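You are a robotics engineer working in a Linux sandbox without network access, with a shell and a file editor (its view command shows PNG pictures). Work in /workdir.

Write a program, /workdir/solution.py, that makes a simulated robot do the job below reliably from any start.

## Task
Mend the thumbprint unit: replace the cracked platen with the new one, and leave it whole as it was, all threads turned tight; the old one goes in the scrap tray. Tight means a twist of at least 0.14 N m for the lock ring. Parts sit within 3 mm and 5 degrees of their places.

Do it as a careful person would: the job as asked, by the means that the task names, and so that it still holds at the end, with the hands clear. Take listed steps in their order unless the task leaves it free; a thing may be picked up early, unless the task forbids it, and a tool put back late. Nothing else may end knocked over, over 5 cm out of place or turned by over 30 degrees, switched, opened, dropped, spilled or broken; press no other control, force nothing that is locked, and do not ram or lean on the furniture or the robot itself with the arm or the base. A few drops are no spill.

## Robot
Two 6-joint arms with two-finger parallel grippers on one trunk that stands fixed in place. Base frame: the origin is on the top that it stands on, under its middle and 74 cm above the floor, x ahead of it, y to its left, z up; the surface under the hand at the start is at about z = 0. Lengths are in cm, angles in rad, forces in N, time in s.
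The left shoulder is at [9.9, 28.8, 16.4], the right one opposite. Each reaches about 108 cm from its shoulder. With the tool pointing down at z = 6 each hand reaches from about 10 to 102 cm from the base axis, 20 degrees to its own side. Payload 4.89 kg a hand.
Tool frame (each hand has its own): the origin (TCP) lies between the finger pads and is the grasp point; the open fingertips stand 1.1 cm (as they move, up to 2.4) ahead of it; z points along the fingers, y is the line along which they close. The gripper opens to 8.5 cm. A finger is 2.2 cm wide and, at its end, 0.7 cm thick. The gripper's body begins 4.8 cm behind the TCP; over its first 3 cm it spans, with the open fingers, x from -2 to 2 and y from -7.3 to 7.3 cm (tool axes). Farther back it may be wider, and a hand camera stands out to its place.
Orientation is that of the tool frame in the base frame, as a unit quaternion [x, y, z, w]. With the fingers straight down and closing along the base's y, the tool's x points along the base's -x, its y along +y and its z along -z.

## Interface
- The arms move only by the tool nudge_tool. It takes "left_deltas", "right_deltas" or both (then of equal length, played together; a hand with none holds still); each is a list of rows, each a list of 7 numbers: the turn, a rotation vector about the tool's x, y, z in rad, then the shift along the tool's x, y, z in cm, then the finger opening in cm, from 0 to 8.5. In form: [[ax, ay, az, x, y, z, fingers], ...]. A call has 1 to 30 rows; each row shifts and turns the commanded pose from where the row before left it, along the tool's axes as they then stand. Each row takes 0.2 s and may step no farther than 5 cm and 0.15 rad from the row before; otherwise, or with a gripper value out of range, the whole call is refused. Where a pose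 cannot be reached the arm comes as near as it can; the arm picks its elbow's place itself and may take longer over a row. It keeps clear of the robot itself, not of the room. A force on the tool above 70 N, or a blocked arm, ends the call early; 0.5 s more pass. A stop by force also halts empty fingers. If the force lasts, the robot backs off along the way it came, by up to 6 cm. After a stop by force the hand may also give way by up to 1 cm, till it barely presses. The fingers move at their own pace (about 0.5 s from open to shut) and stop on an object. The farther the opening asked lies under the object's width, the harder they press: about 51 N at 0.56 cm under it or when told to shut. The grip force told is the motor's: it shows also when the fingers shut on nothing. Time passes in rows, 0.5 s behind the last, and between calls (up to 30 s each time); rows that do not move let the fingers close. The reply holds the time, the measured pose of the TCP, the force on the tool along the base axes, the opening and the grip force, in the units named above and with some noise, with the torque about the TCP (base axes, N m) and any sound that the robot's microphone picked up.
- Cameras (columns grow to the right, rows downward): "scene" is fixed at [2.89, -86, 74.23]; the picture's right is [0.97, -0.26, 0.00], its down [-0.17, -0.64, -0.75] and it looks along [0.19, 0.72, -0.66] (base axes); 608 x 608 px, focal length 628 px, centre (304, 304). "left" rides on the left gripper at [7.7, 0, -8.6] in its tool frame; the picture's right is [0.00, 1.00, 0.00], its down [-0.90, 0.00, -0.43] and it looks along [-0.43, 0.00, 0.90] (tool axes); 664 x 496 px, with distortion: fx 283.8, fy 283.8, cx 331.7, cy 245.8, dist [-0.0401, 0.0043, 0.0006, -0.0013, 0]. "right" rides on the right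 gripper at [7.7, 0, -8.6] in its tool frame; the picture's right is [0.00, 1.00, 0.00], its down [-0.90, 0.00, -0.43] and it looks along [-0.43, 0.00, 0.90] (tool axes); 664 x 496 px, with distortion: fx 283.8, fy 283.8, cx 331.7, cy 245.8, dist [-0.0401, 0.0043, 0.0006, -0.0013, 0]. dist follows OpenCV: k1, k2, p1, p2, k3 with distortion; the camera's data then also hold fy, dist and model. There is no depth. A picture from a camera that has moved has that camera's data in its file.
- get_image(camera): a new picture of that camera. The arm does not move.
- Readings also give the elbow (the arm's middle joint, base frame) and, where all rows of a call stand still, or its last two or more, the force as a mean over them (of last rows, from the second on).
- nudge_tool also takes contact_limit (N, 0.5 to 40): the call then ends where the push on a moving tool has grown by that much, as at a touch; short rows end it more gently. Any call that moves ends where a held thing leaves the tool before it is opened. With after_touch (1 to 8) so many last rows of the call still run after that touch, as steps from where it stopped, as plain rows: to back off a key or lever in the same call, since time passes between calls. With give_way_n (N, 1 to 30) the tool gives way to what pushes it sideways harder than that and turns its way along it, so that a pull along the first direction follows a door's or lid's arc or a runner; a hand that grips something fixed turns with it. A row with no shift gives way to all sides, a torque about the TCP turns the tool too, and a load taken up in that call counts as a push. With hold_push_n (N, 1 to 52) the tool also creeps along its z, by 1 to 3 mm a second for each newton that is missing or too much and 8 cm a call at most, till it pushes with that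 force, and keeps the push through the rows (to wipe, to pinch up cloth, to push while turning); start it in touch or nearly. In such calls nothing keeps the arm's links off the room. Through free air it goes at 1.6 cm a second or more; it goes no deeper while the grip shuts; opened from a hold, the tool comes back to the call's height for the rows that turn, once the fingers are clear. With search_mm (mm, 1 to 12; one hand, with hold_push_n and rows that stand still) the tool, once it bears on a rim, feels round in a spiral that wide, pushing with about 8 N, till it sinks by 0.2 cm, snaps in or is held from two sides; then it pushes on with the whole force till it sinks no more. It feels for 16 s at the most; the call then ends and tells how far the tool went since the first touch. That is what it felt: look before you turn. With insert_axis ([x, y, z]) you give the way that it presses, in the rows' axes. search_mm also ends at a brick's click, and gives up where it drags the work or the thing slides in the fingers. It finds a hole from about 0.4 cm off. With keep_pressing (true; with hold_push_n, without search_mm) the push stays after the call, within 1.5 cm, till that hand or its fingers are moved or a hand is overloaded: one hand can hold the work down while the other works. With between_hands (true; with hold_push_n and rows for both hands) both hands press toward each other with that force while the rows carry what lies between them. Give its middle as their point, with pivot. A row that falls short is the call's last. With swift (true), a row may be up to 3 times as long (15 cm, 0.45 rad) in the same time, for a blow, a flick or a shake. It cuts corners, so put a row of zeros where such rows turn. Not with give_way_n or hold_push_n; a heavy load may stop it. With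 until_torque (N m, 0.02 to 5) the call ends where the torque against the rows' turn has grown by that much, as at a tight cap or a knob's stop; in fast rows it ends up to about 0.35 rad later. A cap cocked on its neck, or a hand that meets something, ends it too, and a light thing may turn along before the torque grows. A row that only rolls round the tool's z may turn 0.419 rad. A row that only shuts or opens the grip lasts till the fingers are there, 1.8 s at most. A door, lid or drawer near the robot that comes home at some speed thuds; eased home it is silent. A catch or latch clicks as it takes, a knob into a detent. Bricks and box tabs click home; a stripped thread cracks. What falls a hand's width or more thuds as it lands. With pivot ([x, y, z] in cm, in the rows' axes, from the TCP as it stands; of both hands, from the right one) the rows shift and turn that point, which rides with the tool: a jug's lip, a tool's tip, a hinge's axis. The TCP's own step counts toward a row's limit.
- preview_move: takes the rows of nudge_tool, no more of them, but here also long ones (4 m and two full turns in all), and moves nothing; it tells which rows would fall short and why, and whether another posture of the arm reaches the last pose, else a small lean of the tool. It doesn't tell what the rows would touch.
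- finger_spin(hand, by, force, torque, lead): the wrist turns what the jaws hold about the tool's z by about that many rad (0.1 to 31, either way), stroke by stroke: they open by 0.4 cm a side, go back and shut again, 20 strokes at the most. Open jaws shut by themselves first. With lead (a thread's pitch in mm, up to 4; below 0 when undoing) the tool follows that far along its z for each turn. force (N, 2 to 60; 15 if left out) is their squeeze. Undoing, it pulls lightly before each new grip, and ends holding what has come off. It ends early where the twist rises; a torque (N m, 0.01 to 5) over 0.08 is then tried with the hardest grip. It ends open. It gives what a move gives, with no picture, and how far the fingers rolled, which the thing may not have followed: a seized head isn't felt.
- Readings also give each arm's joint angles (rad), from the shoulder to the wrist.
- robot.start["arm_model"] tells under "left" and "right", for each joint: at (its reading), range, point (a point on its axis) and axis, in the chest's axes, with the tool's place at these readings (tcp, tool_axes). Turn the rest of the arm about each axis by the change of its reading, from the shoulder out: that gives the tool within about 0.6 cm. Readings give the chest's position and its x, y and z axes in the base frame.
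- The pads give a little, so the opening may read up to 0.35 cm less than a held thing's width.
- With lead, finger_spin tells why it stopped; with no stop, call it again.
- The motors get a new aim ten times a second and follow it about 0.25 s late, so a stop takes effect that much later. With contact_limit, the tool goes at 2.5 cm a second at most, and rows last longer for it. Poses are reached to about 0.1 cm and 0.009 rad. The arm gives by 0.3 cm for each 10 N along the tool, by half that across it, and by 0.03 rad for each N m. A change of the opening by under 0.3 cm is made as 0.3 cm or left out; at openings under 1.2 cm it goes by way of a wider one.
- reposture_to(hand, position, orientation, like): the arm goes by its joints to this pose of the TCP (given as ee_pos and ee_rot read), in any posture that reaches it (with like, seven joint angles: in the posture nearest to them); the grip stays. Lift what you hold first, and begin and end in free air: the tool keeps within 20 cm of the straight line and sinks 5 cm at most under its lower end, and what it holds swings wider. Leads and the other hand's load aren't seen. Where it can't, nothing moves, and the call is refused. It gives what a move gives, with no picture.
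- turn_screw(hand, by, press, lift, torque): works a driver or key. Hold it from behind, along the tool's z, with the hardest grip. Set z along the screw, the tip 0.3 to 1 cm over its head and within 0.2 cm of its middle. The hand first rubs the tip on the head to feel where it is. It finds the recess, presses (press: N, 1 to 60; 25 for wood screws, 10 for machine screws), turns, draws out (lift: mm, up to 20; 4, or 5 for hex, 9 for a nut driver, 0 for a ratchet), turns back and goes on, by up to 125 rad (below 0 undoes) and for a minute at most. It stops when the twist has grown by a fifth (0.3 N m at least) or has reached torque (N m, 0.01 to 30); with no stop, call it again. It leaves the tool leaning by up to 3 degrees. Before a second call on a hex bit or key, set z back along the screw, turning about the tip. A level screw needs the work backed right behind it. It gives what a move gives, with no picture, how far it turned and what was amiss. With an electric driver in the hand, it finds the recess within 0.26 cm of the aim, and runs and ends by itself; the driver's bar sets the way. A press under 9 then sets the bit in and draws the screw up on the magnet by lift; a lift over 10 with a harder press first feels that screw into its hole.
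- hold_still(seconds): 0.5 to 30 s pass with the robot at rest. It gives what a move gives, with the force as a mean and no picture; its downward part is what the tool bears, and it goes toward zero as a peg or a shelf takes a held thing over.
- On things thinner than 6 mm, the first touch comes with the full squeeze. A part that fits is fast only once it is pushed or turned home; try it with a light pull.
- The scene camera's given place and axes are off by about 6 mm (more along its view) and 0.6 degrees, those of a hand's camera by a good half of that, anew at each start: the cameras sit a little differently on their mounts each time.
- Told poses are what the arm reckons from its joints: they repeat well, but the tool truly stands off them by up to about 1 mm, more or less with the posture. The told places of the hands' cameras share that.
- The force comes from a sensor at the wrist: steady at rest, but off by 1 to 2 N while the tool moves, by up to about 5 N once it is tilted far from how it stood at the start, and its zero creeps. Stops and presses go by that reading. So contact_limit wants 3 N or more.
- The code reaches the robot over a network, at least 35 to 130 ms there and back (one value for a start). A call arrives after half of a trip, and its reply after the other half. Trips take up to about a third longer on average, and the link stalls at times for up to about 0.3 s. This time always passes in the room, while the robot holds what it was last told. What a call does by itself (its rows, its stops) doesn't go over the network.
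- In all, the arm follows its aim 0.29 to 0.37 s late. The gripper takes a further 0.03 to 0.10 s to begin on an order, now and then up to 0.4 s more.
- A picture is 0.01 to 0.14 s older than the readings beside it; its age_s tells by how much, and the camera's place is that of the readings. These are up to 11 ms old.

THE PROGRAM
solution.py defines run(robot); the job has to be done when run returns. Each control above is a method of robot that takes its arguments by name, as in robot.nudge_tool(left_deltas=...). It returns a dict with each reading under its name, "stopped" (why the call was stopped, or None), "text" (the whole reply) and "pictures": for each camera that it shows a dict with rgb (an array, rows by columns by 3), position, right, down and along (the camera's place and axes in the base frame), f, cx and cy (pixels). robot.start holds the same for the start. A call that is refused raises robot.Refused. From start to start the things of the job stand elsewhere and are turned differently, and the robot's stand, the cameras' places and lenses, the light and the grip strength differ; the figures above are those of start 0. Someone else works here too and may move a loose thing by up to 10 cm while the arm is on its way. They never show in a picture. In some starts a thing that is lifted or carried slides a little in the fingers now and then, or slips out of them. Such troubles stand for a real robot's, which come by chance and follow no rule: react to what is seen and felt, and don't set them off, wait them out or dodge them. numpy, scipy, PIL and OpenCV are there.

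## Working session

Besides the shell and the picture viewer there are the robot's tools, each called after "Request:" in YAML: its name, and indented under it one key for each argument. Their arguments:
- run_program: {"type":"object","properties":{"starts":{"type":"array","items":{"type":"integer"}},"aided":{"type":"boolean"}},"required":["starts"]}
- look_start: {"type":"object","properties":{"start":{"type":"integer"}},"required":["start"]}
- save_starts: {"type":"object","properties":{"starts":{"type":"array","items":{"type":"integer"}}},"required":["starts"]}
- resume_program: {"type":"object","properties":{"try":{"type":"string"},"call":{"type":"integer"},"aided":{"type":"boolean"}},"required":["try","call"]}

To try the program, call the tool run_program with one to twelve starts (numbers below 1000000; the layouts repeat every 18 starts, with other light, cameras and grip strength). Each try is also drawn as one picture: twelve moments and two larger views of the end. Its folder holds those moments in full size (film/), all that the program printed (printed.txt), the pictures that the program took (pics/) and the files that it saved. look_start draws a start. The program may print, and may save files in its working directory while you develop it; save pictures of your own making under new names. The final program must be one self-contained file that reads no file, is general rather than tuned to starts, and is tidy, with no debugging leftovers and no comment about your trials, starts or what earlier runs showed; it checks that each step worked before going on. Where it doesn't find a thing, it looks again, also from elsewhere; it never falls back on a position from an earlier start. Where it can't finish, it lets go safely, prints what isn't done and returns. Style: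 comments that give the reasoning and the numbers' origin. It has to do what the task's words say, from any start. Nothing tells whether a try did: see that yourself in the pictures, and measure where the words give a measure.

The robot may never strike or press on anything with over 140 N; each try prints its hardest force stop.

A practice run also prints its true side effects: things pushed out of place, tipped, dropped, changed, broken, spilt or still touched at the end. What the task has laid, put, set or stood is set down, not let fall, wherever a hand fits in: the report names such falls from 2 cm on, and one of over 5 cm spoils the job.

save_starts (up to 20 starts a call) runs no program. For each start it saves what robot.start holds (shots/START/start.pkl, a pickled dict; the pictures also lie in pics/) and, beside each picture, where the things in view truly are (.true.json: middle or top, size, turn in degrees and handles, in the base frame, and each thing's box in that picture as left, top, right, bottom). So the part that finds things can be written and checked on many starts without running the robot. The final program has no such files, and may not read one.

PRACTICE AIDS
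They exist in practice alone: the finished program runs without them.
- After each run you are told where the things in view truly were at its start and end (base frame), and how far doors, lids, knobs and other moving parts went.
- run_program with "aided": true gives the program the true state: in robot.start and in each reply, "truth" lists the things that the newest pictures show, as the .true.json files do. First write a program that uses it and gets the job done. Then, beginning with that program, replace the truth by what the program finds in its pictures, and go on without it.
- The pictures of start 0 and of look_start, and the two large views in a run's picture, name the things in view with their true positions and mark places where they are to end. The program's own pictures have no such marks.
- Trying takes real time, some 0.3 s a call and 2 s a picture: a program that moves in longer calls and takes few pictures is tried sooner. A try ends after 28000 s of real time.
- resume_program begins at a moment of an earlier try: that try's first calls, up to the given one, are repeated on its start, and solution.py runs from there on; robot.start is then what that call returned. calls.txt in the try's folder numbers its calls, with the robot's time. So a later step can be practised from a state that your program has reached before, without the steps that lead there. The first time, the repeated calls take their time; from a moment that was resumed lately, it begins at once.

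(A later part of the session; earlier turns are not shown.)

Request:
run_program:
  starts: [112,113,114,115,116,117,118,119,120,121,122,123]
  aided: true

```text
start 112: the program ran to its end; ended at 1143 s after 932 calls; force stops 0; side effects: none; picture: runs/033_start112/film.png
truly, at the start (base frame, cm): thumbprint unit middle [24.0, 1.8, 3.2], turned -72.0 degrees; platen middle [11.7, -16.5, 1.6], turned -145.0 degrees; lock ring middle [24.0, 1.8, 7.0], turned -72.0 degrees; finger guide middle [24.0, 1.8, 6.9], turned -72.0 degrees; cracked platen middle [24.0, 1.8, 7.1], turned -72.0 degrees; scrap tray top [27.0, 24.0, 0.4], turned -90.0 degrees; leaflet middle [53.1, -32.1, 13.3], turned -94.0 degrees; scrap tray middle [27.0, 24.0, 1.4], turned -90.0 degrees
truly, at the end (base frame, cm): thumbprint unit middle [23.9, 1.6, 3.2], turned -73.0 degrees; platen middle [23.9, 1.6, 7.1], turned -146.0 degrees; platen seal middle [23.9, 1.6, 7.7], turned 178.0 degrees; lock ring middle [23.9, 1.6, 7.0], turned 21.0 degrees; finger guide middle [23.9, 1.6, 6.9], turned -73.0 degrees; cracked platen middle [27.0, 24.1, 1.8], turned -79.0 degrees; scrap tray top [27.0, 24.0, 0.4], turned -90.0 degrees; leaflet middle [53.1, -32.1, 13.3], turned -94.0 degrees; scrap tray middle [27.0, 24.0, 1.4], turned -90.0 degrees
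drop new platen [ 12. -17.   6.]
Trouble: the new platen slipped out of the fingers
drop new platen [ 11. -16.  12.]
Trouble: the new platen slipped out of the fingers
drop seal [ 35. -10.  11.]
Trouble: the seal slipped out of the fingers
Trouble: the lock ring is not where it was
The unit is mended.
time 1142.7 calls 932 pics 105

start 113: the program ran to its end; ended at 2732 s after 2588 calls; force stops 1, the hardest at 70 N; side effects: tr cracked was dropped, not set down; picture: runs/033_start113/film.png
truly, at the start (base frame, cm): thumbprint unit middle [21.6, 2.3, 3.2], turned -150.0 degrees; platen middle [21.1, -15.6, 1.6], turned 133.0 degrees; lock ring middle [21.6, 2.3, 7.0], turned -150.0 degrees; finger guide middle [21.6, 2.3, 6.9], turned -150.0 degrees; cracked platen middle [21.6, 2.3, 7.1], turned -150.0 degrees; scrap tray top [32.0, 24.0, 0.4], turned -90.0 degrees; leaflet middle [56.0, -33.8, 13.3], turned -102.0 degrees; scrap tray middle [32.0, 24.0, 1.4], turned -90.0 degrees
truly, at the end (base frame, cm): 
drop seal [24. -3. 18.]
Trouble: the seal slipped out of the fingers
drop cracked platen [ 9. 15. 13.]
Trouble: the cracked platen slipped out of the fingers
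drop seal [ 12. -12.  14.]
Trouble: the seal slipped out of the fingers
Trouble: the cracked platen is nowhere to be seen
Trouble: the cracked platen is nowhere to be seen
Trouble: the cracked platen is nowhere to be seen
Trouble: the right hand cannot get to where it is needed
Trouble: the cracked platen is not where it was
Trouble: the cracked platen is nowhere to be seen
Trouble: the cracked platen is nowhere to be seen
Trouble: the cracked platen is nowhere to be seen
Not done: lay the cracked platen in the tray
time 2731.8 calls 2588 pics 341

start 114: the program ran to its end; ended at 3083 s after 2560 calls; force stops 0; side effects: none; picture: runs/033_start114/film.png
truly, at the start (base frame, cm): thumbprint unit middle [28.9, -5.0, 3.2], turned -95.0 degrees; platen middle [13.8, -11.8, 1.6], turned 175.0 degrees; finger guide middle [28.9, -5.0, 6.9], turned -95.0 degrees; cracked platen middle [28.9, -5.0, 7.1], turned -95.0 degrees; scrap tray top [22.0, 14.0, 0.4], turned -90.0 degrees; leaflet middle [44.9, -45.7, 13.3], turned -101.0 degrees; scrap tray middle [22.0, 14.0, 1.4], turned -90.0 degrees
truly, at the end (base frame, cm): thumbprint unit middle [28.8, -5.0, 3.2], turned -95.0 degrees; platen middle [28.8, -5.1, 7.1], turned 170.0 degrees; platen seal middle [28.8, -5.1, 7.7], turned 169.0 degrees; lock ring middle [44.9, -6.6, 2.1], turned 86.0 degrees; finger guide middle [44.2, -12.1, 1.9], turned -95.0 degrees; cracked platen middle [40.4, 5.1, 1.6], turned -98.0 degrees; scrap tray top [22.0, 14.0, 0.4], turned -90.0 degrees; leaflet middle [44.9, -45.7, 13.3], turned -101.0 degrees
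drop lock ring [45. -0. 10.]
Trouble: the lock ring slipped out of the fingers
drop seal with the cracked platen [28.  1. 19.]
Trouble: the seal with the cracked platen slipped out of the fingers
Trouble: the seal with the cracked platen slipped out of the fingers
drop seal [28.  1. 17.]
Trouble: the seal slipped out of the fingers
Trouble: the cracked platen is not where it was
Trouble: the cracked platen is nowhere to be seen
Trouble: the cracked platen is nowhere to be seen
Trouble: the cracked platen is nowhere to be seen
Trouble: the cracked platen is nowhere to be seen
Trouble: the cracked platen is nowhere to be seen
Trouble: the cracked platen is nowhere to be seen
Trouble: the cracked platen is nowhere to be seen
Trouble: the fingers met something on their way to the lock ring
Trouble: the fingers met something on their way to the lock ring
Trouble: the fingers met something on their way to the lock ring
Trouble: the fingers met something on their way to the lock ring
Trouble: the fingers met something on their way to the lock ring
Trouble: the fingers met something on their way to the lock ring
Trouble: the fingers met something on their way to the lock ring
Trouble: the fingers met something on their way to the lock ring
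Not done: lay the cracked platen in the tray; put in the lock ring; put in the finger guide
time 3082.8 calls 2560 pics 442

start 115: the program ran to its end; ended at 2720 s after 2328 calls; force stops 0; side effects: tr cracked on the floor; tr cracked was dropped, not set down; picture: runs/033_start115/film.png
truly, at the start (base frame, cm): thumbprint unit middle [9.9, -14.6, 3.2], turned -48.0 degrees; finger guide middle [9.9, -14.6, 6.9], turned -48.0 degrees; cracked platen middle [9.9, -14.6, 7.1], turned -48.0 degrees; scrap tray top [22.0, 14.0, 0.4], turned -90.0 degrees; leaflet middle [39.2, -36.5, 13.3], turned -106.0 degrees
truly, at the end (base frame, cm): thumbprint unit middle [9.8, -14.7, 3.2], turned -48.0 degrees; platen middle [9.7, -14.7, 7.1], turned 166.0 degrees; lock ring middle [9.8, -14.7, 7.0], turned -85.0 degrees; finger guide middle [9.8, -14.7, 6.9], turned -48.0 degrees; cracked platen middle [84.5, 0.0, -72.6], turned 145.0 degrees; scrap tray top [20.4, 14.2, 0.4], turned -79.0 degrees; leaflet middle [39.2, -36.5, 13.3], turned -106.0 degrees
drop cracked platen [28. 20. 22.]
Trouble: the cracked platen slipped out of the fingers
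Trouble: the cracked platen is nowhere to be seen
Trouble: the cracked platen is nowhere to be seen
Trouble: the cracked platen is nowhere to be seen
Trouble: the cracked platen is nowhere to be seen
Trouble: the cracked platen is nowhere to be seen
Trouble: the right hand could not get to [14. 18. 30.]
Trouble: the cracked platen is nowhere to be seen
Trouble: the cracked platen is nowhere to be seen
Not done: lay the cracked platen in the tray
time 2719.9 calls 2328 pics 355

start 116: the program ran to its end; ended at 926 s after 739 calls; force stops 0; side effects: none; picture: runs/033_start116/film.png
truly, at the start (base frame, cm): thumbprint unit middle [17.4, -5.8, 3.2], turned -73.0 degrees; platen middle [32.5, -3.1, 1.6], turned -110.0 degrees; lock ring middle [17.4, -5.8, 7.0], turned -73.0 degrees; finger guide middle [17.4, -5.8, 6.9], turned -73.0 degrees; cracked platen middle [17.4, -5.8, 7.1], turned -73.0 degrees; leaflet middle [41.8, -35.8, 13.3], turned -85.0 degrees
truly, at the end (base frame, cm): thumbprint unit middle [17.3, -6.0, 3.2], turned -73.0 degrees; platen middle [17.2, -6.0, 7.1], turned -100.0 degrees; platen seal middle [17.2, -6.0, 7.7], turned 157.0 degrees; lock ring middle [17.3, -6.0, 7.0], turned -27.0 degrees; finger guide middle [17.3, -6.0, 6.9], turned -73.0 degrees; cracked platen middle [27.0, 19.0, 1.8], turned -113.0 degrees; scrap tray top [27.1, 19.0, 0.4], turned -90.0 degrees; leaflet middle [41.8, -35.8, 13.3], turned -85.0 degrees; scrap tray middle [27.1, 19.0, 1.4], turned -90.0 degrees
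The unit is mended.
time 925.9 calls 739 pics 63

start 117: the program ran to its end; ended at 948 s after 775 calls; force stops 0; side effects: none; picture: runs/033_start117/film.png
truly, at the start (base frame, cm): thumbprint unit middle [20.0, 2.5, 3.2], turned -152.0 degrees; platen middle [20.4, -27.5, 1.6], turned 141.0 degrees; finger guide middle [20.0, 2.5, 6.9], turned -152.0 degrees; cracked platen middle [20.0, 2.5, 7.1], turned -152.0 degrees; scrap tray top [22.0, 24.0, 0.4], turned -90.0 degrees; leaflet middle [50.2, -36.8, 13.3], turned -92.0 degrees
truly, at the end (base frame, cm): thumbprint unit middle [19.9, 2.3, 3.2], turned -152.0 degrees; platen middle [19.9, 2.3, 7.1], turned 143.0 degrees; platen seal middle [19.8, 2.3, 7.7], turned 95.0 degrees; lock ring middle [19.9, 2.3, 7.0], turned -92.0 degrees; finger guide middle [19.9, 2.3, 6.9], turned -152.0 degrees; cracked platen middle [21.8, 22.0, 1.8], turned -172.0 degrees; scrap tray top [22.0, 24.0, 0.4], turned -90.0 degrees; leaflet middle [50.2, -36.8, 13.3], turned -92.0 degrees; scrap tray middle [22.0, 24.0, 1.4], turned -90.0 degrees
The unit is mended.
time 947.6 calls 775 pics 65

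start 118: the program ran to its end; ended at 2809 s after 2343 calls; force stops 0; side effects: none; picture: runs/033_start118/film.png
truly, at the start (base frame, cm): thumbprint unit middle [15.3, 15.0, 3.2], turned 110.0 degrees; platen middle [4.5, 8.9, 1.6], turned -3.0 degrees; finger guide middle [15.3, 15.0, 6.9], turned 110.0 degrees; scrap tray top [22.6, -11.3, 0.4], turned 135.0 degrees; scrap tray middle [22.6, -11.3, 1.4], turned 135.0 degrees
truly, at the end (base frame, cm): thumbprint unit middle [15.0, 15.2, 3.2], turned 110.0 degrees; platen middle [15.0, 15.1, 7.1], turned -1.0 degrees; lock ring middle [15.0, 15.2, 7.0], turned -175.0 degrees; finger guide middle [15.0, 15.2, 6.9], turned 20.0 degrees; cracked platen middle [20.6, -12.9, 2.0], turned -112.0 degrees; scrap tray top [22.6, -11.3, 0.4], turned 135.0 degrees
drop cracked platen [ 21. -12.   9.]
Trouble: the cracked platen slipped out of the fingers
Trouble: the cracked platen is nowhere to be seen
Trouble: the cracked platen is nowhere to be seen
Trouble: the cracked platen is nowhere to be seen
Trouble: the cracked platen is nowhere to be seen
Trouble: the cracked platen is not where it was
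Trouble: the cracked platen is nowhere to be seen
Trouble: the cracked platen is nowhere to be seen
drop seal [ 2. 15. 13.]
Trouble: the seal slipped out of the fingers
drop finger guide [19. 14. 14.]
Trouble: the finger guide slipped out of the fingers
Not done: lay the cracked platen in the tray
time 2809.2 calls 2343 pics 353

start 119: the program ran to its end; ended at 6369 s after 4798 calls; force stops 0; side effects: tr cracked on the floor; tr cracked was dropped, not set down; picture: runs/033_start119/film.png
truly, at the start (base frame, cm): thumbprint unit middle [31.6, -13.3, 3.2], turned -69.0 degrees; lock ring middle [31.6, -13.3, 7.0], turned -69.0 degrees; finger guide middle [31.6, -13.3, 6.9], turned -69.0 degrees; cracked platen middle [31.6, -13.3, 7.1], turned -69.0 degrees; scrap tray top [27.0, 19.0, 0.4], turned -90.0 degrees; leaflet middle [53.7, -41.5, 13.3], turned -90.0 degrees; scrap tray middle [27.0, 19.0, 1.4], turned -90.0 degrees
truly, at the end (base frame, cm): thumbprint unit middle [31.5, -13.4, 3.2], turned -69.0 degrees; platen middle [31.5, -13.4, 7.1], turned 91.0 degrees; lock ring middle [31.5, -13.4, 7.0], turned 26.0 degrees; finger guide middle [48.0, -10.0, 1.9], turned 110.0 degrees; cracked platen middle [38.9, 74.8, -72.6], turned 164.0 degrees; scrap tray top [26.9, 19.0, 0.4], turned -90.0 degrees; leaflet middle [53.7, -41.5, 13.3], turned -90.0 degrees; scrap tray middle [26.9, 19.0, 1.4], turned -90.0 degrees
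drop finger guide [ 32. -15.  14.]
Trouble: the finger guide slipped out of the fingers
Trouble: the finger guide is nowhere to be seen
Trouble: the finger guide is nowhere to be seen
drop seal [ 15. -15.  10.]
Trouble: the seal slipped out of the fingers
drop cracked platen [33. 10. 15.]
Trouble: the cracked platen slipped out of the fingers
Trouble: the cracked platen is nowhere to be seen
Trouble: the cracked platen is nowhere to be seen
Trouble: the cracked platen is nowhere to be seen
Trouble: the cracked platen is nowhere to be seen
Trouble: the cracked platen is nowhere to be seen
Trouble: the cracked platen is nowhere to be seen
Trouble: the cracked platen is nowhere to be seen
Trouble: the cracked platen is nowhere to be seen
Trouble: the finger guide does not go in
Trouble: the finger guide does not go in
Trouble: the finger guide does not go in
Trouble: the finger guide does not go in
Trouble: the finger guide does not go in
Trouble: the finger guide does not go in
Trouble: the finger guide does not go in
Trouble: the finger guide does not go in
Not done: lay the cracked platen in the tray; put in the finger guide
time 6369.1 calls 4798 pics 615

start 120: the program ran to its end; ended at 1447 s after 1339 calls; force stops 0; side effects: none; picture: runs/033_start120/film.png
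truly, at the start (base frame, cm): thumbprint unit middle [13.4, 6.8, 3.2], turned -106.0 degrees; platen middle [28.7, 1.8, 1.6], turned 12.0 degrees; finger guide middle [13.4, 6.8, 6.9], turned -106.0 degrees; cracked platen middle [13.4, 6.8, 7.1], turned -106.0 degrees; leaflet middle [42.7, -32.8, 13.3], turned -77.0 degrees
truly, at the end (base frame, cm): thumbprint unit middle [13.3, 6.8, 3.2], turned -106.0 degrees; platen middle [13.4, 6.9, 7.1], turned -10.0 degrees; lock ring middle [13.3, 6.8, 7.0], turned -38.0 degrees; finger guide middle [13.3, 6.8, 6.9], turned -106.0 degrees; leaflet middle [42.7, -32.8, 13.3], turned -77.0 degrees; scrap tray middle [22.0, 29.0, 1.4], turned -90.0 degrees
drop seal with the cracked platen [28.  1. 19.]
Trouble: the seal with the cracked platen slipped out of the fingers
drop seal [29. 12. 11.]
Trouble: the seal slipped out of the fingers
drop seal [29. 13. 11.]
Trouble: the seal slipped out of the fingers
Trouble: the seal did not come down on a free spot
Trouble: the right hand cannot get to where it is needed
The unit is mended.
time 1447.3 calls 1339 pics 140

start 121: the simulator could not run this start; take another

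start 122: the program ran to its end; ended at 1387 s after 1150 calls; force stops 0; side effects: tr scrap was pushed out of place; tr scrap was dropped, not set down; picture: runs/033_start122/film.png
truly, at the start (base frame, cm): thumbprint unit middle [14.7, -8.9, 3.2], turned -95.0 degrees; platen middle [27.7, -9.3, 1.6], turned 50.0 degrees; finger guide middle [14.7, -8.9, 6.9], turned -95.0 degrees; cracked platen middle [14.7, -8.9, 7.1], turned -95.0 degrees; scrap tray top [22.0, 14.0, 0.4], turned -90.0 degrees; leaflet middle [45.9, -43.6, 13.3], turned -104.0 degrees; scrap tray middle [22.0, 14.0, 1.4], turned -90.0 degrees
truly, at the end (base frame, cm): thumbprint unit middle [14.6, -9.0, 3.2], turned -95.0 degrees; platen middle [14.6, -9.0, 7.1], turned 30.0 degrees; lock ring middle [14.6, -9.0, 7.0], turned -18.0 degrees; finger guide middle [14.6, -9.0, 6.9], turned -95.0 degrees; cracked platen middle [25.0, 5.2, 1.8], turned 144.0 degrees; scrap tray top [24.3, 5.7, 0.4], turned 136.0 degrees; leaflet middle [45.9, -43.6, 13.3], turned -104.0 degrees
drop cracked platen [21. 14. 20.]
Trouble: the cracked platen slipped out of the fingers
drop cracked platen [19. 16. 14.]
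Trouble: the cracked platen slipped out of the fingers
Trouble: the scrap tray is not to be seen
Trouble: the scrap tray is not to be seen
Trouble: the scrap tray is not to be seen
Trouble: the scrap tray is not to be seen
drop cracked platen [19.  5. 22.]
Trouble: the cracked platen slipped out of the fingers
Trouble: the seal is not where it was
The unit is mended.
time 1386.7 calls 1150 pics 136

start 123: the program ran to its end; ended at 1380 s after 1163 calls; force stops 0; side effects: none; picture: runs/033_start123/film.png
truly, at the start (base frame, cm): thumbprint unit middle [22.5, 0.4, 3.2], turned -10.0 degrees; platen middle [15.4, -27.4, 1.6], turned 29.0 degrees; lock ring middle [22.5, 0.4, 7.0], turned -10.0 degrees; finger guide middle [22.5, 0.4, 6.9], turned -10.0 degrees; cracked platen middle [22.5, 0.4, 7.1], turned -10.0 degrees; scrap tray top [32.0, 24.0, 0.4], turned -90.0 degrees; leaflet middle [49.4, -32.2, 13.3], turned -104.0 degrees; scrap tray middle [32.0, 24.0, 1.4], turned -90.0 degrees
truly, at the end (base frame, cm): thumbprint unit middle [22.4, 0.2, 3.2], turned -10.0 degrees; platen middle [22.4, 0.2, 7.1], turned 112.0 degrees; platen seal middle [22.4, 0.2, 7.7], turned 111.0 degrees; lock ring middle [22.4, 0.2, 7.0], turned 80.0 degrees; finger guide middle [22.4, 0.2, 6.9], turned -10.0 degrees; cracked platen middle [32.3, 23.7, 1.8], turned 149.0 degrees; scrap tray top [32.0, 24.0, 0.4], turned -90.0 degrees; leaflet middle [49.4, -32.2, 13.3], turned -104.0 degrees; scrap tray middle [32.0, 24.0, 1.4], turned -90.0 degrees
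drop seal [27. -5. 17.]
Trouble: the seal slipped out of the fingers
drop cracked platen [32. 24. 10.]
Trouble: the cracked platen slipped out of the fingers
Trouble: the right hand cannot get to where it is needed
Trouble: the left hand cannot get to where it is needed
Trouble: the right hand cannot get to where it is needed
Trouble: the left hand cannot get to where it is needed
Trouble: the right hand cannot get to where it is needed
Trouble: the left hand cannot get to where it is needed
Trouble: the right hand cannot get to where it is needed
drop new platen [ 16. -27.  10.]
Trouble: the new platen slipped out of the fingers
Trouble: the new platen is not where it was
Not done: lay the cracked platen in the tray
time 1379.6 calls 1163 pics 141
```

```bash
cd /workdir && for r in runs/0{17,22,27,31,32}_start*; do grep -H 'TROUBLE.*slipped' $r/log.txt | sed 's/runs.//; s/.log.txt://' | cut -c1-110; done; ls -d runs/0{17,22,27,31,32}_start* | wc -l; for s in 113 114 118; do echo "== $s"; grep 'measured\|INJECT\|TROUBLE\|STOP\|see crack\|set ' runs/033_start$s/log.txt | cut -c1-150 | head -40; done
```

```text
022_start0  83.7 c76 TROUBLE the finger guide slipped out of the fingers
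022_start11 439.8 c329 TROUBLE the new platen slipped out of the fingers
022_start11 941.8 c701 TROUBLE the new platen slipped out of the fingers
022_start111097.1 c820 TROUBLE the new platen slipped out of the fingers
022_start12  81.2 c74 TROUBLE the finger guide slipped out of the fingers
022_start2 885.9 c620 TROUBLE the new platen slipped out of the fingers
022_start5 182.7 c151 TROUBLE the lock ring slipped out of the fingers
022_start51140.1 c917 TROUBLE the lock ring slipped out of the fingers
027_start11 182.9 c146 TROUBLE the lock ring slipped out of the fingers
027_start11 415.5 c314 TROUBLE the new platen slipped out of the fingers
027_start14 463.4 c365 TROUBLE the lock ring slipped out of the fingers
027_start2 219.1 c172 TROUBLE the seal with the cracked platen slipped out of the fingers
027_start5 184.7 c152 TROUBLE the lock ring slipped out of the fingers
027_start5 702.0 c559 TROUBLE the lock ring slipped out of the fingers
027_start5 899.9 c714 TROUBLE the lock ring slipped out of the fingers
031_start0 465.2 c365 TROUBLE the seal slipped out of the fingers
031_start11 519.0 c405 TROUBLE the lock ring slipped out of the fingers
031_start4 186.4 c152 TROUBLE the lock ring slipped out of the fingers
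032_start107 230.8 c182 TROUBLE the seal with the cracked platen slipped out of the fingers
47
== 113
  89.4 c77 set finger guide [38.03 -1.02 -0.01] -0.02
 203.9 c158 set lock ring [ 31.11 -11.99   0.04] 0.03
 254.0 c191 STEP set the seal aside
 256.1 c194 INJECT drop seal [23.63 -2.91 17.78] 611894
 259.3 c196 TROUBLE the seal slipped out of the fingers
 270.7 c203 INJECT drop cracked platen [ 8.91 15.35 13.12] 611894
 273.7 c205 TROUBLE the cracked platen slipped out of the fingers
 331.2 c256 measured seal [21.57  2.23  7.7 ] [21.61  2.13  5.99] 23.38 0.39
 357.5 c277 measured seal [28.58 -2.86  2.03] [28.2  -2.94  1.73] 90.03 1.68
 367.4 c285    STOP stopped in row 1 (right hand): the force on the tool passed its limit at 70 N (the readings are from after the stop); the commande
 378.3 c291 INJECT drop seal [ 12.35 -11.95  13.99] 611894
 381.6 c293 TROUBLE the seal slipped out of the fingers
 435.8 c342 measured seal [ 11.93 -11.99   1.99] [ 11.55 -12.06   1.73] 89.77 1.69
 470.6 c361 set seal [  6.05 -13.95   0.6 ] 0.6
 521.0 c426 measured cracked platen [ 31.06 -12.07   1.34] [ 31.52 -13.43   2.87] 97.74 0.4
 658.6 c583 measured cracked platen [ 8.92 20.35 -0.42] [ 8.97 20.58  3.07] 177.77 0.9
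 687.8 c605 TROUBLE the cracked platen is nowhere to be seen
 738.5 c672 measured cracked platen [ 31.03 -12.06   1.31] [ 32.62 -11.88   2.82] 92.77 0.4
 878.2 c829 measured cracked platen [ 8.87 20.39 -0.5 ] [ 9.   20.56  3.1 ] 177.94 0.97
 907.1 c851 TROUBLE the cracked platen is nowhere to be seen
 957.6 c918 measured cracked platen [ 31.07 -12.04   1.35] [ 29.62 -12.5    2.82] 95.15 0.41
1009.7 c967 measured cracked platen [ 31.13 -12.08   1.29] [ 30.37 -11.44   1.7 ] 92.41 0.46
1117.7 c1094 measured cracked platen [ 8.87 20.45 -0.55] [ 8.98 20.54  3.11] 176.98 0.97
1146.7 c1116 TROUBLE the cracked platen is nowhere to be seen
1197.2 c1183 measured cracked platen [ 31.04 -12.06   1.41] [ 31.56 -13.41   2.9 ] 100.1 0.41
1328.1 c1339 measured cracked platen [ 8.92 20.36 -0.48] [ 9.03 20.56  3.07] 177.88 1.06
1328.1 c1379 TROUBLE the right hand cannot get to where it is needed
1392.8 c1432 see cracked platen [ 9.1  20.53] 40.34 0.83 [0.83]
1392.8 c1432 TROUBLE the cracked platen is not where it was
1465.8 c1500 measured cracked platen [ 31.01 -11.97   1.5 ] [ 29.62 -12.5    2.79] 94.98 0.4
1539.8 c1563 measured cracked platen [ 31.2  -12.06   1.55] [ 30.26 -11.43   1.92] 93.28 0.57
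1566.7 c1584 measured cracked platen [ 32.18 -10.23   4.58] [ 31.2  -11.93   2.12] 29.26 0.37
1620.3 c1634 TROUBLE the cracked platen is nowhere to be seen
1692.6 c1701 measured cracked platen [ 31.04 -11.98   1.5 ] [ 31.78 -10.56   2.88] 97.02 0.4
1795.0 c1795 measured cracked platen [ 31.82 -10.17   4.2 ] [ 30.92 -12.7    1.17] 42.54 0.43
1821.7 c1816 measured cracked platen [ 29.7  -12.93   4.2 ] [ 31.27 -11.29   1.16] 43.46 0.42
1848.2 c1837 TROUBLE the cracked platen is nowhere to be seen
1921.9 c1905 measured cracked platen [ 30.98 -11.98   1.55] [ 32.51 -11.45   2.77] 95.55 0.38
1995.0 c1967 measured cracked platen [ 33.06 -14.32  -1.07] [ 29.86 -12.49   0.6 ] 94.57 0.37
2072.0 c2038 measured cracked platen [ 31.   -12.03   1.57] [ 31.77 -10.57   2.71] 93.2 0.4
== 114
  94.3 c77 set finger guide [ 43.98 -11.94  -0.  ] -0.01
 196.9 c148 INJECT drop lock ring [44.98 -0.    9.64] 83512
 200.3 c150 TROUBLE the lock ring slipped out of the fingers
 253.6 c197 measured lock ring [47.9  -0.1   2.51] [46.48 -0.05  2.21] 90.17 1.73
 288.7 c219 set lock ring [43.65 -0.02  2.2 ] 0.01
 331.2 c250 INJECT drop seal with the cracked platen [28.    0.58 19.49] 83512
 338.7 c254 TROUBLE the seal with the cracked platen slipped out of the fingers
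 344.5 c260    STOP stopped in row 8 (left hand): the held thing left the tool; the commanded pose is now the measured one
 347.5 c260 TROUBLE the seal with the cracked platen slipped out of the fingers
 402.9 c309 measured seal with the cracked platen [28.06  3.81  0.64] [28.17  3.87 -1.84] 3.01 1.31
 447.7 c337 STEP set the seal aside
 449.6 c340 INJECT drop seal [28.03  1.09 16.7 ] 83512
 452.9 c342 TROUBLE the seal slipped out of the fingers
 510.0 c392 measured seal [30.38  9.4   0.62] [30.38  9.41  0.07] 0.42 1.5
 544.7 c413 set seal [ 29.05 -21.98   0.09] 0.09
 596.7 c458 measured cracked platen [28.75 -5.07  7.09] [27.73 -5.48  5.52] 88.22 0.39
 624.3 c479 measured cracked platen [45.03 -6.53  2.84] [43.49 -7.15  3.14] 94.46 0.54
 651.2 c500 measured cracked platen [40.21  5.03 -0.48] [40.3   5.13  3.12] 178.06 1.08
 657.8 c505 see cracked platen [40.28  5.2 ] 52.32 0.89 [0.83]
 657.8 c505 TROUBLE the cracked platen is not where it was
 711.0 c552 measured cracked platen [44.79 -6.72  2.81] [44.69 -7.05  4.33] 172.43 0.58
 764.8 c595 measured cracked platen [45.68 -8.8  -0.66] [43.17 -6.4   0.25] 73.05 0.44
 869.0 c688 measured cracked platen [42.84 -8.68  4.53] [45.34 -7.2   3.16] 41.63 0.49
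 920.8 c730 measured cracked platen [46.89 -5.19 -0.37] [43.57 -5.42  0.83] 82.91 0.54
 920.8 c730 TROUBLE the cracked platen is nowhere to be seen
 975.7 c777 measured cracked platen [44.72 -6.66  2.78] [44.72 -7.03  4.34] 174.49 0.59
1077.4 c862 measured cracked platen [45.18 -6.55  2.62] [43.36 -7.06  2.8 ] 91.04 0.61
1131.2 c911 measured cracked platen [46.05 -8.61 -0.77] [45.01 -4.88  0.12] 91.36 0.48
1159.6 c933 TROUBLE the cracked platen is nowhere to be seen
1210.5 c979 measured cracked platen [44.76 -6.74  2.85] [44.69 -7.    4.37] 173.31 0.58
1310.7 c1063 measured cracked platen [46.1  -8.   -0.57] [45.12 -7.24  3.37] 174.62 0.51
1388.8 c1133 measured cracked platen [44.73 -6.8   2.85] [44.98 -5.38  3.67] 81.35 0.61
1388.8 c1133 TROUBLE the cracked platen is nowhere to be seen
1444.4 c1180 measured cracked platen [44.75 -6.75  2.79] [43.23 -6.78  2.98] 92.28 0.53
1521.0 c1243 measured cracked platen [46.29 -7.89 -0.23] [45.13 -7.17  3.7 ] 170.7 0.55
1572.7 c1285 measured cracked platen [42.94 -8.62  4.32] [46.45 -6.67  3.24] 92.47 0.54
1650.0 c1355 measured cracked platen [46.86 -5.05 -0.38] [43.59 -5.41  0.71] 81.58 0.51
1650.0 c1355 TROUBLE the cracked platen is nowhere to be seen
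1705.3 c1402 measured cracked platen [44.64 -6.52  2.54] [46.2  -7.56  2.24] 85.66 0.55
1757.5 c1444 measured cracked platen [45.74 -8.57 -0.45] [43.89 -5.37  0.59] 88.98 0.46
== 118
  94.6 c82 set finger guide [31.01  8.96  0.09] 0.06
 211.2 c163 set lock ring [30.05 21.8   0.07] 0.06
 265.9 c197 STEP set the seal aside
 280.1 c204 set seal [-1.99 14.95  0.02] 0.01
 300.4 c224 INJECT drop cracked platen [ 21.35 -11.82   9.39] 546498
 303.6 c226 TROUBLE the cracked platen slipped out of the fingers
 359.0 c277 measured cracked platen [ 20.68 -12.9    3.2 ] [ 20.71 -12.94   2.15] 5.91 0.81
 384.9 c298 measured cracked platen [29.06 18.01  2.37] [30.64 21.83  2.76] 88.87 0.33
 435.9 c346 measured cracked platen [29.99 22.1   1.71] [29.26 20.53  2.71] 90.91 0.47
 509.5 c409 measured cracked platen [28.43 17.19  4.7 ] [31.07 19.93  2.65] 49.93 0.23
 559.2 c451 TROUBLE the cracked platen is nowhere to be seen
 608.9 c498 measured cracked platen [ 20.65 -12.89   3.12] [ 20.71 -12.98   2.15] 7.33 0.8
 633.9 c518 measured cracked platen [28.73 16.06  4.09] [30.71 19.69  4.7 ] 83.88 0.14
 660.0 c539 measured cracked platen [30.05 22.05  1.75] [29.21 20.59  2.62] 90.39 0.43
 712.4 c588 measured cracked platen [30.   22.13  1.7 ] [29.19 20.56  2.75] 91.82 0.43
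 809.2 c672 TROUBLE the cracked platen is nowhere to be seen
 858.8 c719 measured cracked platen [ 20.67 -12.91   3.16] [ 20.71 -12.95   2.14] 6.01 0.82
 885.0 c740 measured cracked platen [29.03 16.69  3.47] [29.82 20.19  1.66] 63.53 0.17
 937.3 c789 measured cracked platen [30.05 22.13  1.66] [30.07 20.33  2.74] 91.35 0.45
1036.3 c875 TROUBLE the cracked platen is nowhere to be seen
1087.4 c923 measured cracked platen [ 20.66 -12.92   3.12] [ 19.9  -12.87   1.14] 28.31 1.0
1112.6 c943 measured cracked platen [29.03 16.49  3.62] [29.82 15.12  6.78] 157.47 0.18
1139.0 c964 measured cracked platen [30.04 22.03  1.68] [29.53 20.5   2.86] 97.81 0.45
1191.7 c1013 measured cracked platen [30.06 22.07  1.52] [30.02 20.41  2.73] 94.69 0.46
1288.7 c1097 TROUBLE the cracked platen is nowhere to be seen
1339.6 c1145 measured cracked platen [ 20.66 -12.91   3.11] [ 19.91 -12.86   1.13] 27.14 1.01
1348.5 c1150 see cracked platen [ 19.97 -12.87] -131.72 0.82 [0.28, 0.29]
1348.5 c1150 TROUBLE the cracked platen is not where it was
1398.6 c1198 measured cracked platen [ 20.67 -12.91   3.15] [ 20.71 -12.93   2.15] 5.96 0.82
1424.9 c1219 measured cracked platen [28.59 16.03  3.8 ] [29.94 14.63  7.31] 162.92 0.15
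1450.9 c1240 measured cracked platen [30.17 22.03  1.85] [30.11 20.35  2.69] 91.18 0.48
1502.7 c1289 measured cracked platen [30.03 22.09  1.84] [30.74 21.24  1.82] 91.52 0.46
1554.9 c1331 measured cracked platen [-17.48  18.42   2.26] [-21.13  20.38   3.01] 88.08 0.2
1628.5 c1394 TROUBLE the cracked platen is nowhere to be seen
1678.1 c1441 measured cracked platen [ 20.65 -12.9    3.19] [ 20.71 -12.95   2.18] 6.79 0.81
1728.4 c1489 measured cracked platen [30.24 22.06  1.79] [29.41 21.35  1.62] 85.99 0.57
1825.1 c1573 TROUBLE the cracked platen is nowhere to be seen
1918.2 c1651 INJECT drop seal [ 1.81 15.   12.71] 546498
1921.5 c1653 TROUBLE the seal slipped out of the fingers
1969.7 c1700 measured seal [ 1.86 15.06  0.56] [ 1.86 15.06  0.03] 0.82 1.54
```

```bash
cd /workdir && cat dev/vt.py | head -60; grep -B5 'c500 measured' runs/033_start114/log.txt | grep ' v[0-9]' | cut -c1-250; grep -n ' v[0-9]' runs/033_start114/log.txt | awk '{c=substr($3,2)+0; c2=substr($2,2)+0} (c>=480&&c<=505)||(c2>=480&&c2<=505)' | cut -c1-260;  grep ' v[0-9]' runs/033_start118/log.txt | awk '{c2=substr($2,2)+0} (c2>=255&&c2<=277)' | cut -c1-260; grep ' v[0-9]' runs/033_start113/log.txt | awk '{c2=substr($2,2)+0} (c2>=560&&c2<=583)' | cut -c1-260;  grep -v 'SHORT' runs/033_start113/log.txt | awk '{c2=substr($2,2)+0} (c2>=277&&c2<=292)' | cut -c1-330
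```

```text
"""offline helpers"""
import pickle, os
_src=''.join(open(f'/workdir/dev/src/{f}').read() for f in sorted(os.listdir('/workdir/dev/src')) if f.endswith('.py'))
exec(compile(_src,'sol','exec'))
np.set_printoptions(precision=3,suppress=True,linewidth=220)
def note(*a): print(*a)
def load(f): return pickle.load(open(f,'rb'))
def lv(f,mount=np.zeros(6),gap=8.5):
    p=load(f)
    if p['rgb'].ndim<3: p['rgb']=cv2.imdecode(p['rgb'],1)
    if 'cam' not in p:
        R=np.array([p['right'],p['down'],p['along']]).T@CAMERA[:3,:3].T
        p['cam']='x'; p['reply']={'x_ee_pos':p['position']-R@CAMERA[:3,3]+[-.02,0,.03],'x_finger_gap':gap}
    r=p['reply']; h=p['cam']
    if mount is None: mount=p['mount']
    v=View(p,r[h+'_ee_pos'],r[h+'_finger_gap'],mount); v.p=p
    v.truth={t['name']:t for t in (p.get('truth') or [])}
    return v
def tpose(t):
    return pose_of([*t['centre'][:2],t['foot_top_z'][0]],np.radians(t['yaw'])*Z)
def draw(v,items,sc=2):
    im=cv2.resize(np.ascontiguousarray(v.p['rgb'][...,::-1]),None,fx=sc,fy=sc,interpolation=cv2.INTER_CUBIC)
    for shapes,pose,mask in items:
        P,n,c=outline(v,shapes,pose,mask)
        if not len(P): continue
        uv=v.project(moved(pose,P)); e,w=nearest_edges(v,uv,n,c,1.5)
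        for x,y,ww,nn in zip(uv,e,w,n):
            good=ww>.25 and abs((x-y)@nn)<1
            cv2.circle(im,tuple(int(a) for a in np.round((x+.5)*sc-.5)),1,(0,255,0) if good else (255,0,255),-1)
    return im
def tile(ims,cols):
    h=max(i.shape[0] for i in ims); w=max(i.shape[1] for i in ims); M=np.zeros((-(-len(ims)//cols)*h,cols*w,3),np.uint8)
    for k,im in enumerate(ims): M[k//cols*h:k//cols*h+im.shape[0],k%cols*w:k%cols*w+im.shape[1]]=im
    return M
 641.7 c490   v078 r [36.2   5.41 13.02] -0.09 unit28.8,-5.0,0.0/y-95 plat13.8,-11.8,0.0 seal29.0,-22.0,0.0 ring44.9,-6.6,-1.0/t90 guid44.0,-12.1,0.0/y-95 old40.4,5.1,0.0/t180 tray22.0,14.0,0.0
 646.6 c495   v079 r [39.99  1.05 13.08] 1.51 unit28.8,-5.0,0.0/y-95 plat13.8,-11.8,0.0 ring44.9,-6.6,-1.0/t90 guid44.0,-12.1,0.0/y-95 old40.4,5.1,0.0/t180 tray22.0,14.0,0.0
 651.2 c500   v080 r [44.18  4.52 12.95] 3.01 unit28.8,-5.0,0.0/y-95 plat13.8,-11.8,0.0 seal29.0,-22.0,0.0 ring44.9,-6.6,-1.0/t90 guid44.0,-12.1,0.0/y-95 old40.4,5.1,0.0/t180 tray22.0,14.0,0.0
232: 637.0 c485   v077 r [40.31  8.99 12.99] -1.58 unit28.8,-5.0,0.0/y-95 plat13.8,-11.8,0.0 seal29.0,-22.0,0.0 ring44.9,-6.6,-1.0/t90 guid44.0,-12.1,0.0/y-95 old40.4,5.1,0.0/t180 tray22.0,14.0,0.0
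234: 641.7 c490   v078 r [36.2   5.41 13.02] -0.09 unit28.8,-5.0,0.0/y-95 plat13.8,-11.8,0.0 seal29.0,-22.0,0.0 ring44.9,-6.6,-1.0/t90 guid44.0,-12.1,0.0/y-95 old40.4,5.1,0.0/t180 tray22.0,14.0,0.0
236: 646.6 c495   v079 r [39.99  1.05 13.08] 1.51 unit28.8,-5.0,0.0/y-95 plat13.8,-11.8,0.0 ring44.9,-6.6,-1.0/t90 guid44.0,-12.1,0.0/y-95 old40.4,5.1,0.0/t180 tray22.0,14.0,0.0
238: 651.2 c500   v080 r [44.18  4.52 12.95] 3.01 unit28.8,-5.0,0.0/y-95 plat13.8,-11.8,0.0 seal29.0,-22.0,0.0 ring44.9,-6.6,-1.0/t90 guid44.0,-12.1,0.0/y-95 old40.4,5.1,0.0/t180 tray22.0,14.0,0.0
241: 657.8 c505   v081 r [40.4   5.14  7.24] 2.75 unit28.8,-5.0,0.0/y-95 plat13.8,-11.8,0.0 ring44.9,-6.6,-1.0/t90 guid44.0,-12.1,0.0/y-95 old40.4,5.1,0.0/t180 tray22.0,14.0,0.0
 335.6 c255   v037 l [ 21.23 -12.05  19.96] 1.25 unit15.1,15.1,0.0/y110 plat4.5,8.9,0.0 seal-2.0,15.0,0.0 ring30.0,21.8,0.0 guid30.9,9.0,0.0/y110 old20.6,-12.9,0.4 tray22.6,-11.3,0.0
 345.5 c261   v038 l [ 24.52 -13.88  13.16] -3.37 unit15.1,15.1,0.0/y110 plat4.5,8.9,0.0 seal-2.0,15.0,0.0 guid30.9,9.0,0.0/y110 old20.6,-12.9,0.4 tray22.6,-11.3,0.0
 349.9 c266   v039 l [21.93 -9.13 12.96] -1.88 unit15.1,15.1,0.0/y110 plat4.5,8.9,0.0 seal-2.0,15.0,0.0 guid30.9,9.0,0.0/y110 old20.6,-12.9,0.4 tray22.6,-11.3,0.0
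 354.5 c271   v040 l [ 16.84 -11.87  13.04] -0.27 unit15.1,15.1,0.0/y110 plat4.5,8.9,0.0 seal-2.0,15.0,0.0 guid30.9,9.0,0.0/y110 old20.6,-12.9,0.4 tray22.6,-11.3,0.0
 359.0 c277   v041 l [ 19.35 -16.69  20.89] 1.23 unit15.1,15.1,0.0/y110 plat4.5,8.9,0.0 seal-2.0,15.0,0.0 ring30.0,21.8,0.0 guid30.9,9.0,0.0/y110 old20.6,-12.9,0.4 tray22.6,-11.3,0.0
 647.1 c563   v082 r [13.35  9.47 13.08] 0.51 
 652.1 c571   v083 r [18.98 15.86 12.91] 2.1 
 658.6 c583   v084 r [12.47 13.13 12.93] 3.61 
 357.5 c277   v042 r [32.46 -3.15 12.92] 3.05 
 357.5 c277 measured seal [28.58 -2.86  2.03] [28.2  -2.94  1.73] 90.03 1.68
 357.5 c278 chose 11 21.73 [28.92 -2.87  3.53] 3.24 0.0
 363.4 c282   v043 r [28.92 -2.8   7.4 ] 3.25 
 363.4 c282 see seal [28.23 -2.94] -83.57 1.72 [0.93]
 367.4 c285    STOP stopped in row 1 (right hand): the force on the tool passed its limit at 70 N (the readings are from after the stop); the commanded pose is now the measured one
 368.3 c285 closed seal 3.28 [-1.7 -0.9  4.8]
 368.3 c286   v044 r [28.92 -2.75  3.72] 3.26 
 368.3 c286 held seal [-0.03 -0.01 -0.  ] 90.03
 370.5 c287 pull 0.01 [-0.2  0.  -0.2]
 370.5 c287 pull 0.01 [-0.2  0.  -0.2]
 374.8 c289 chose 340 11.79 [ 12.34 -11.97   3.68] 3.26 0.0
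 378.3 c291 INJECT drop seal [ 12.35 -11.95  13.99] 611894
 378.3 c292    SOUND heard thud [0.4, 0.0, -0.2] [0.0, 0.3, 0.5]
```

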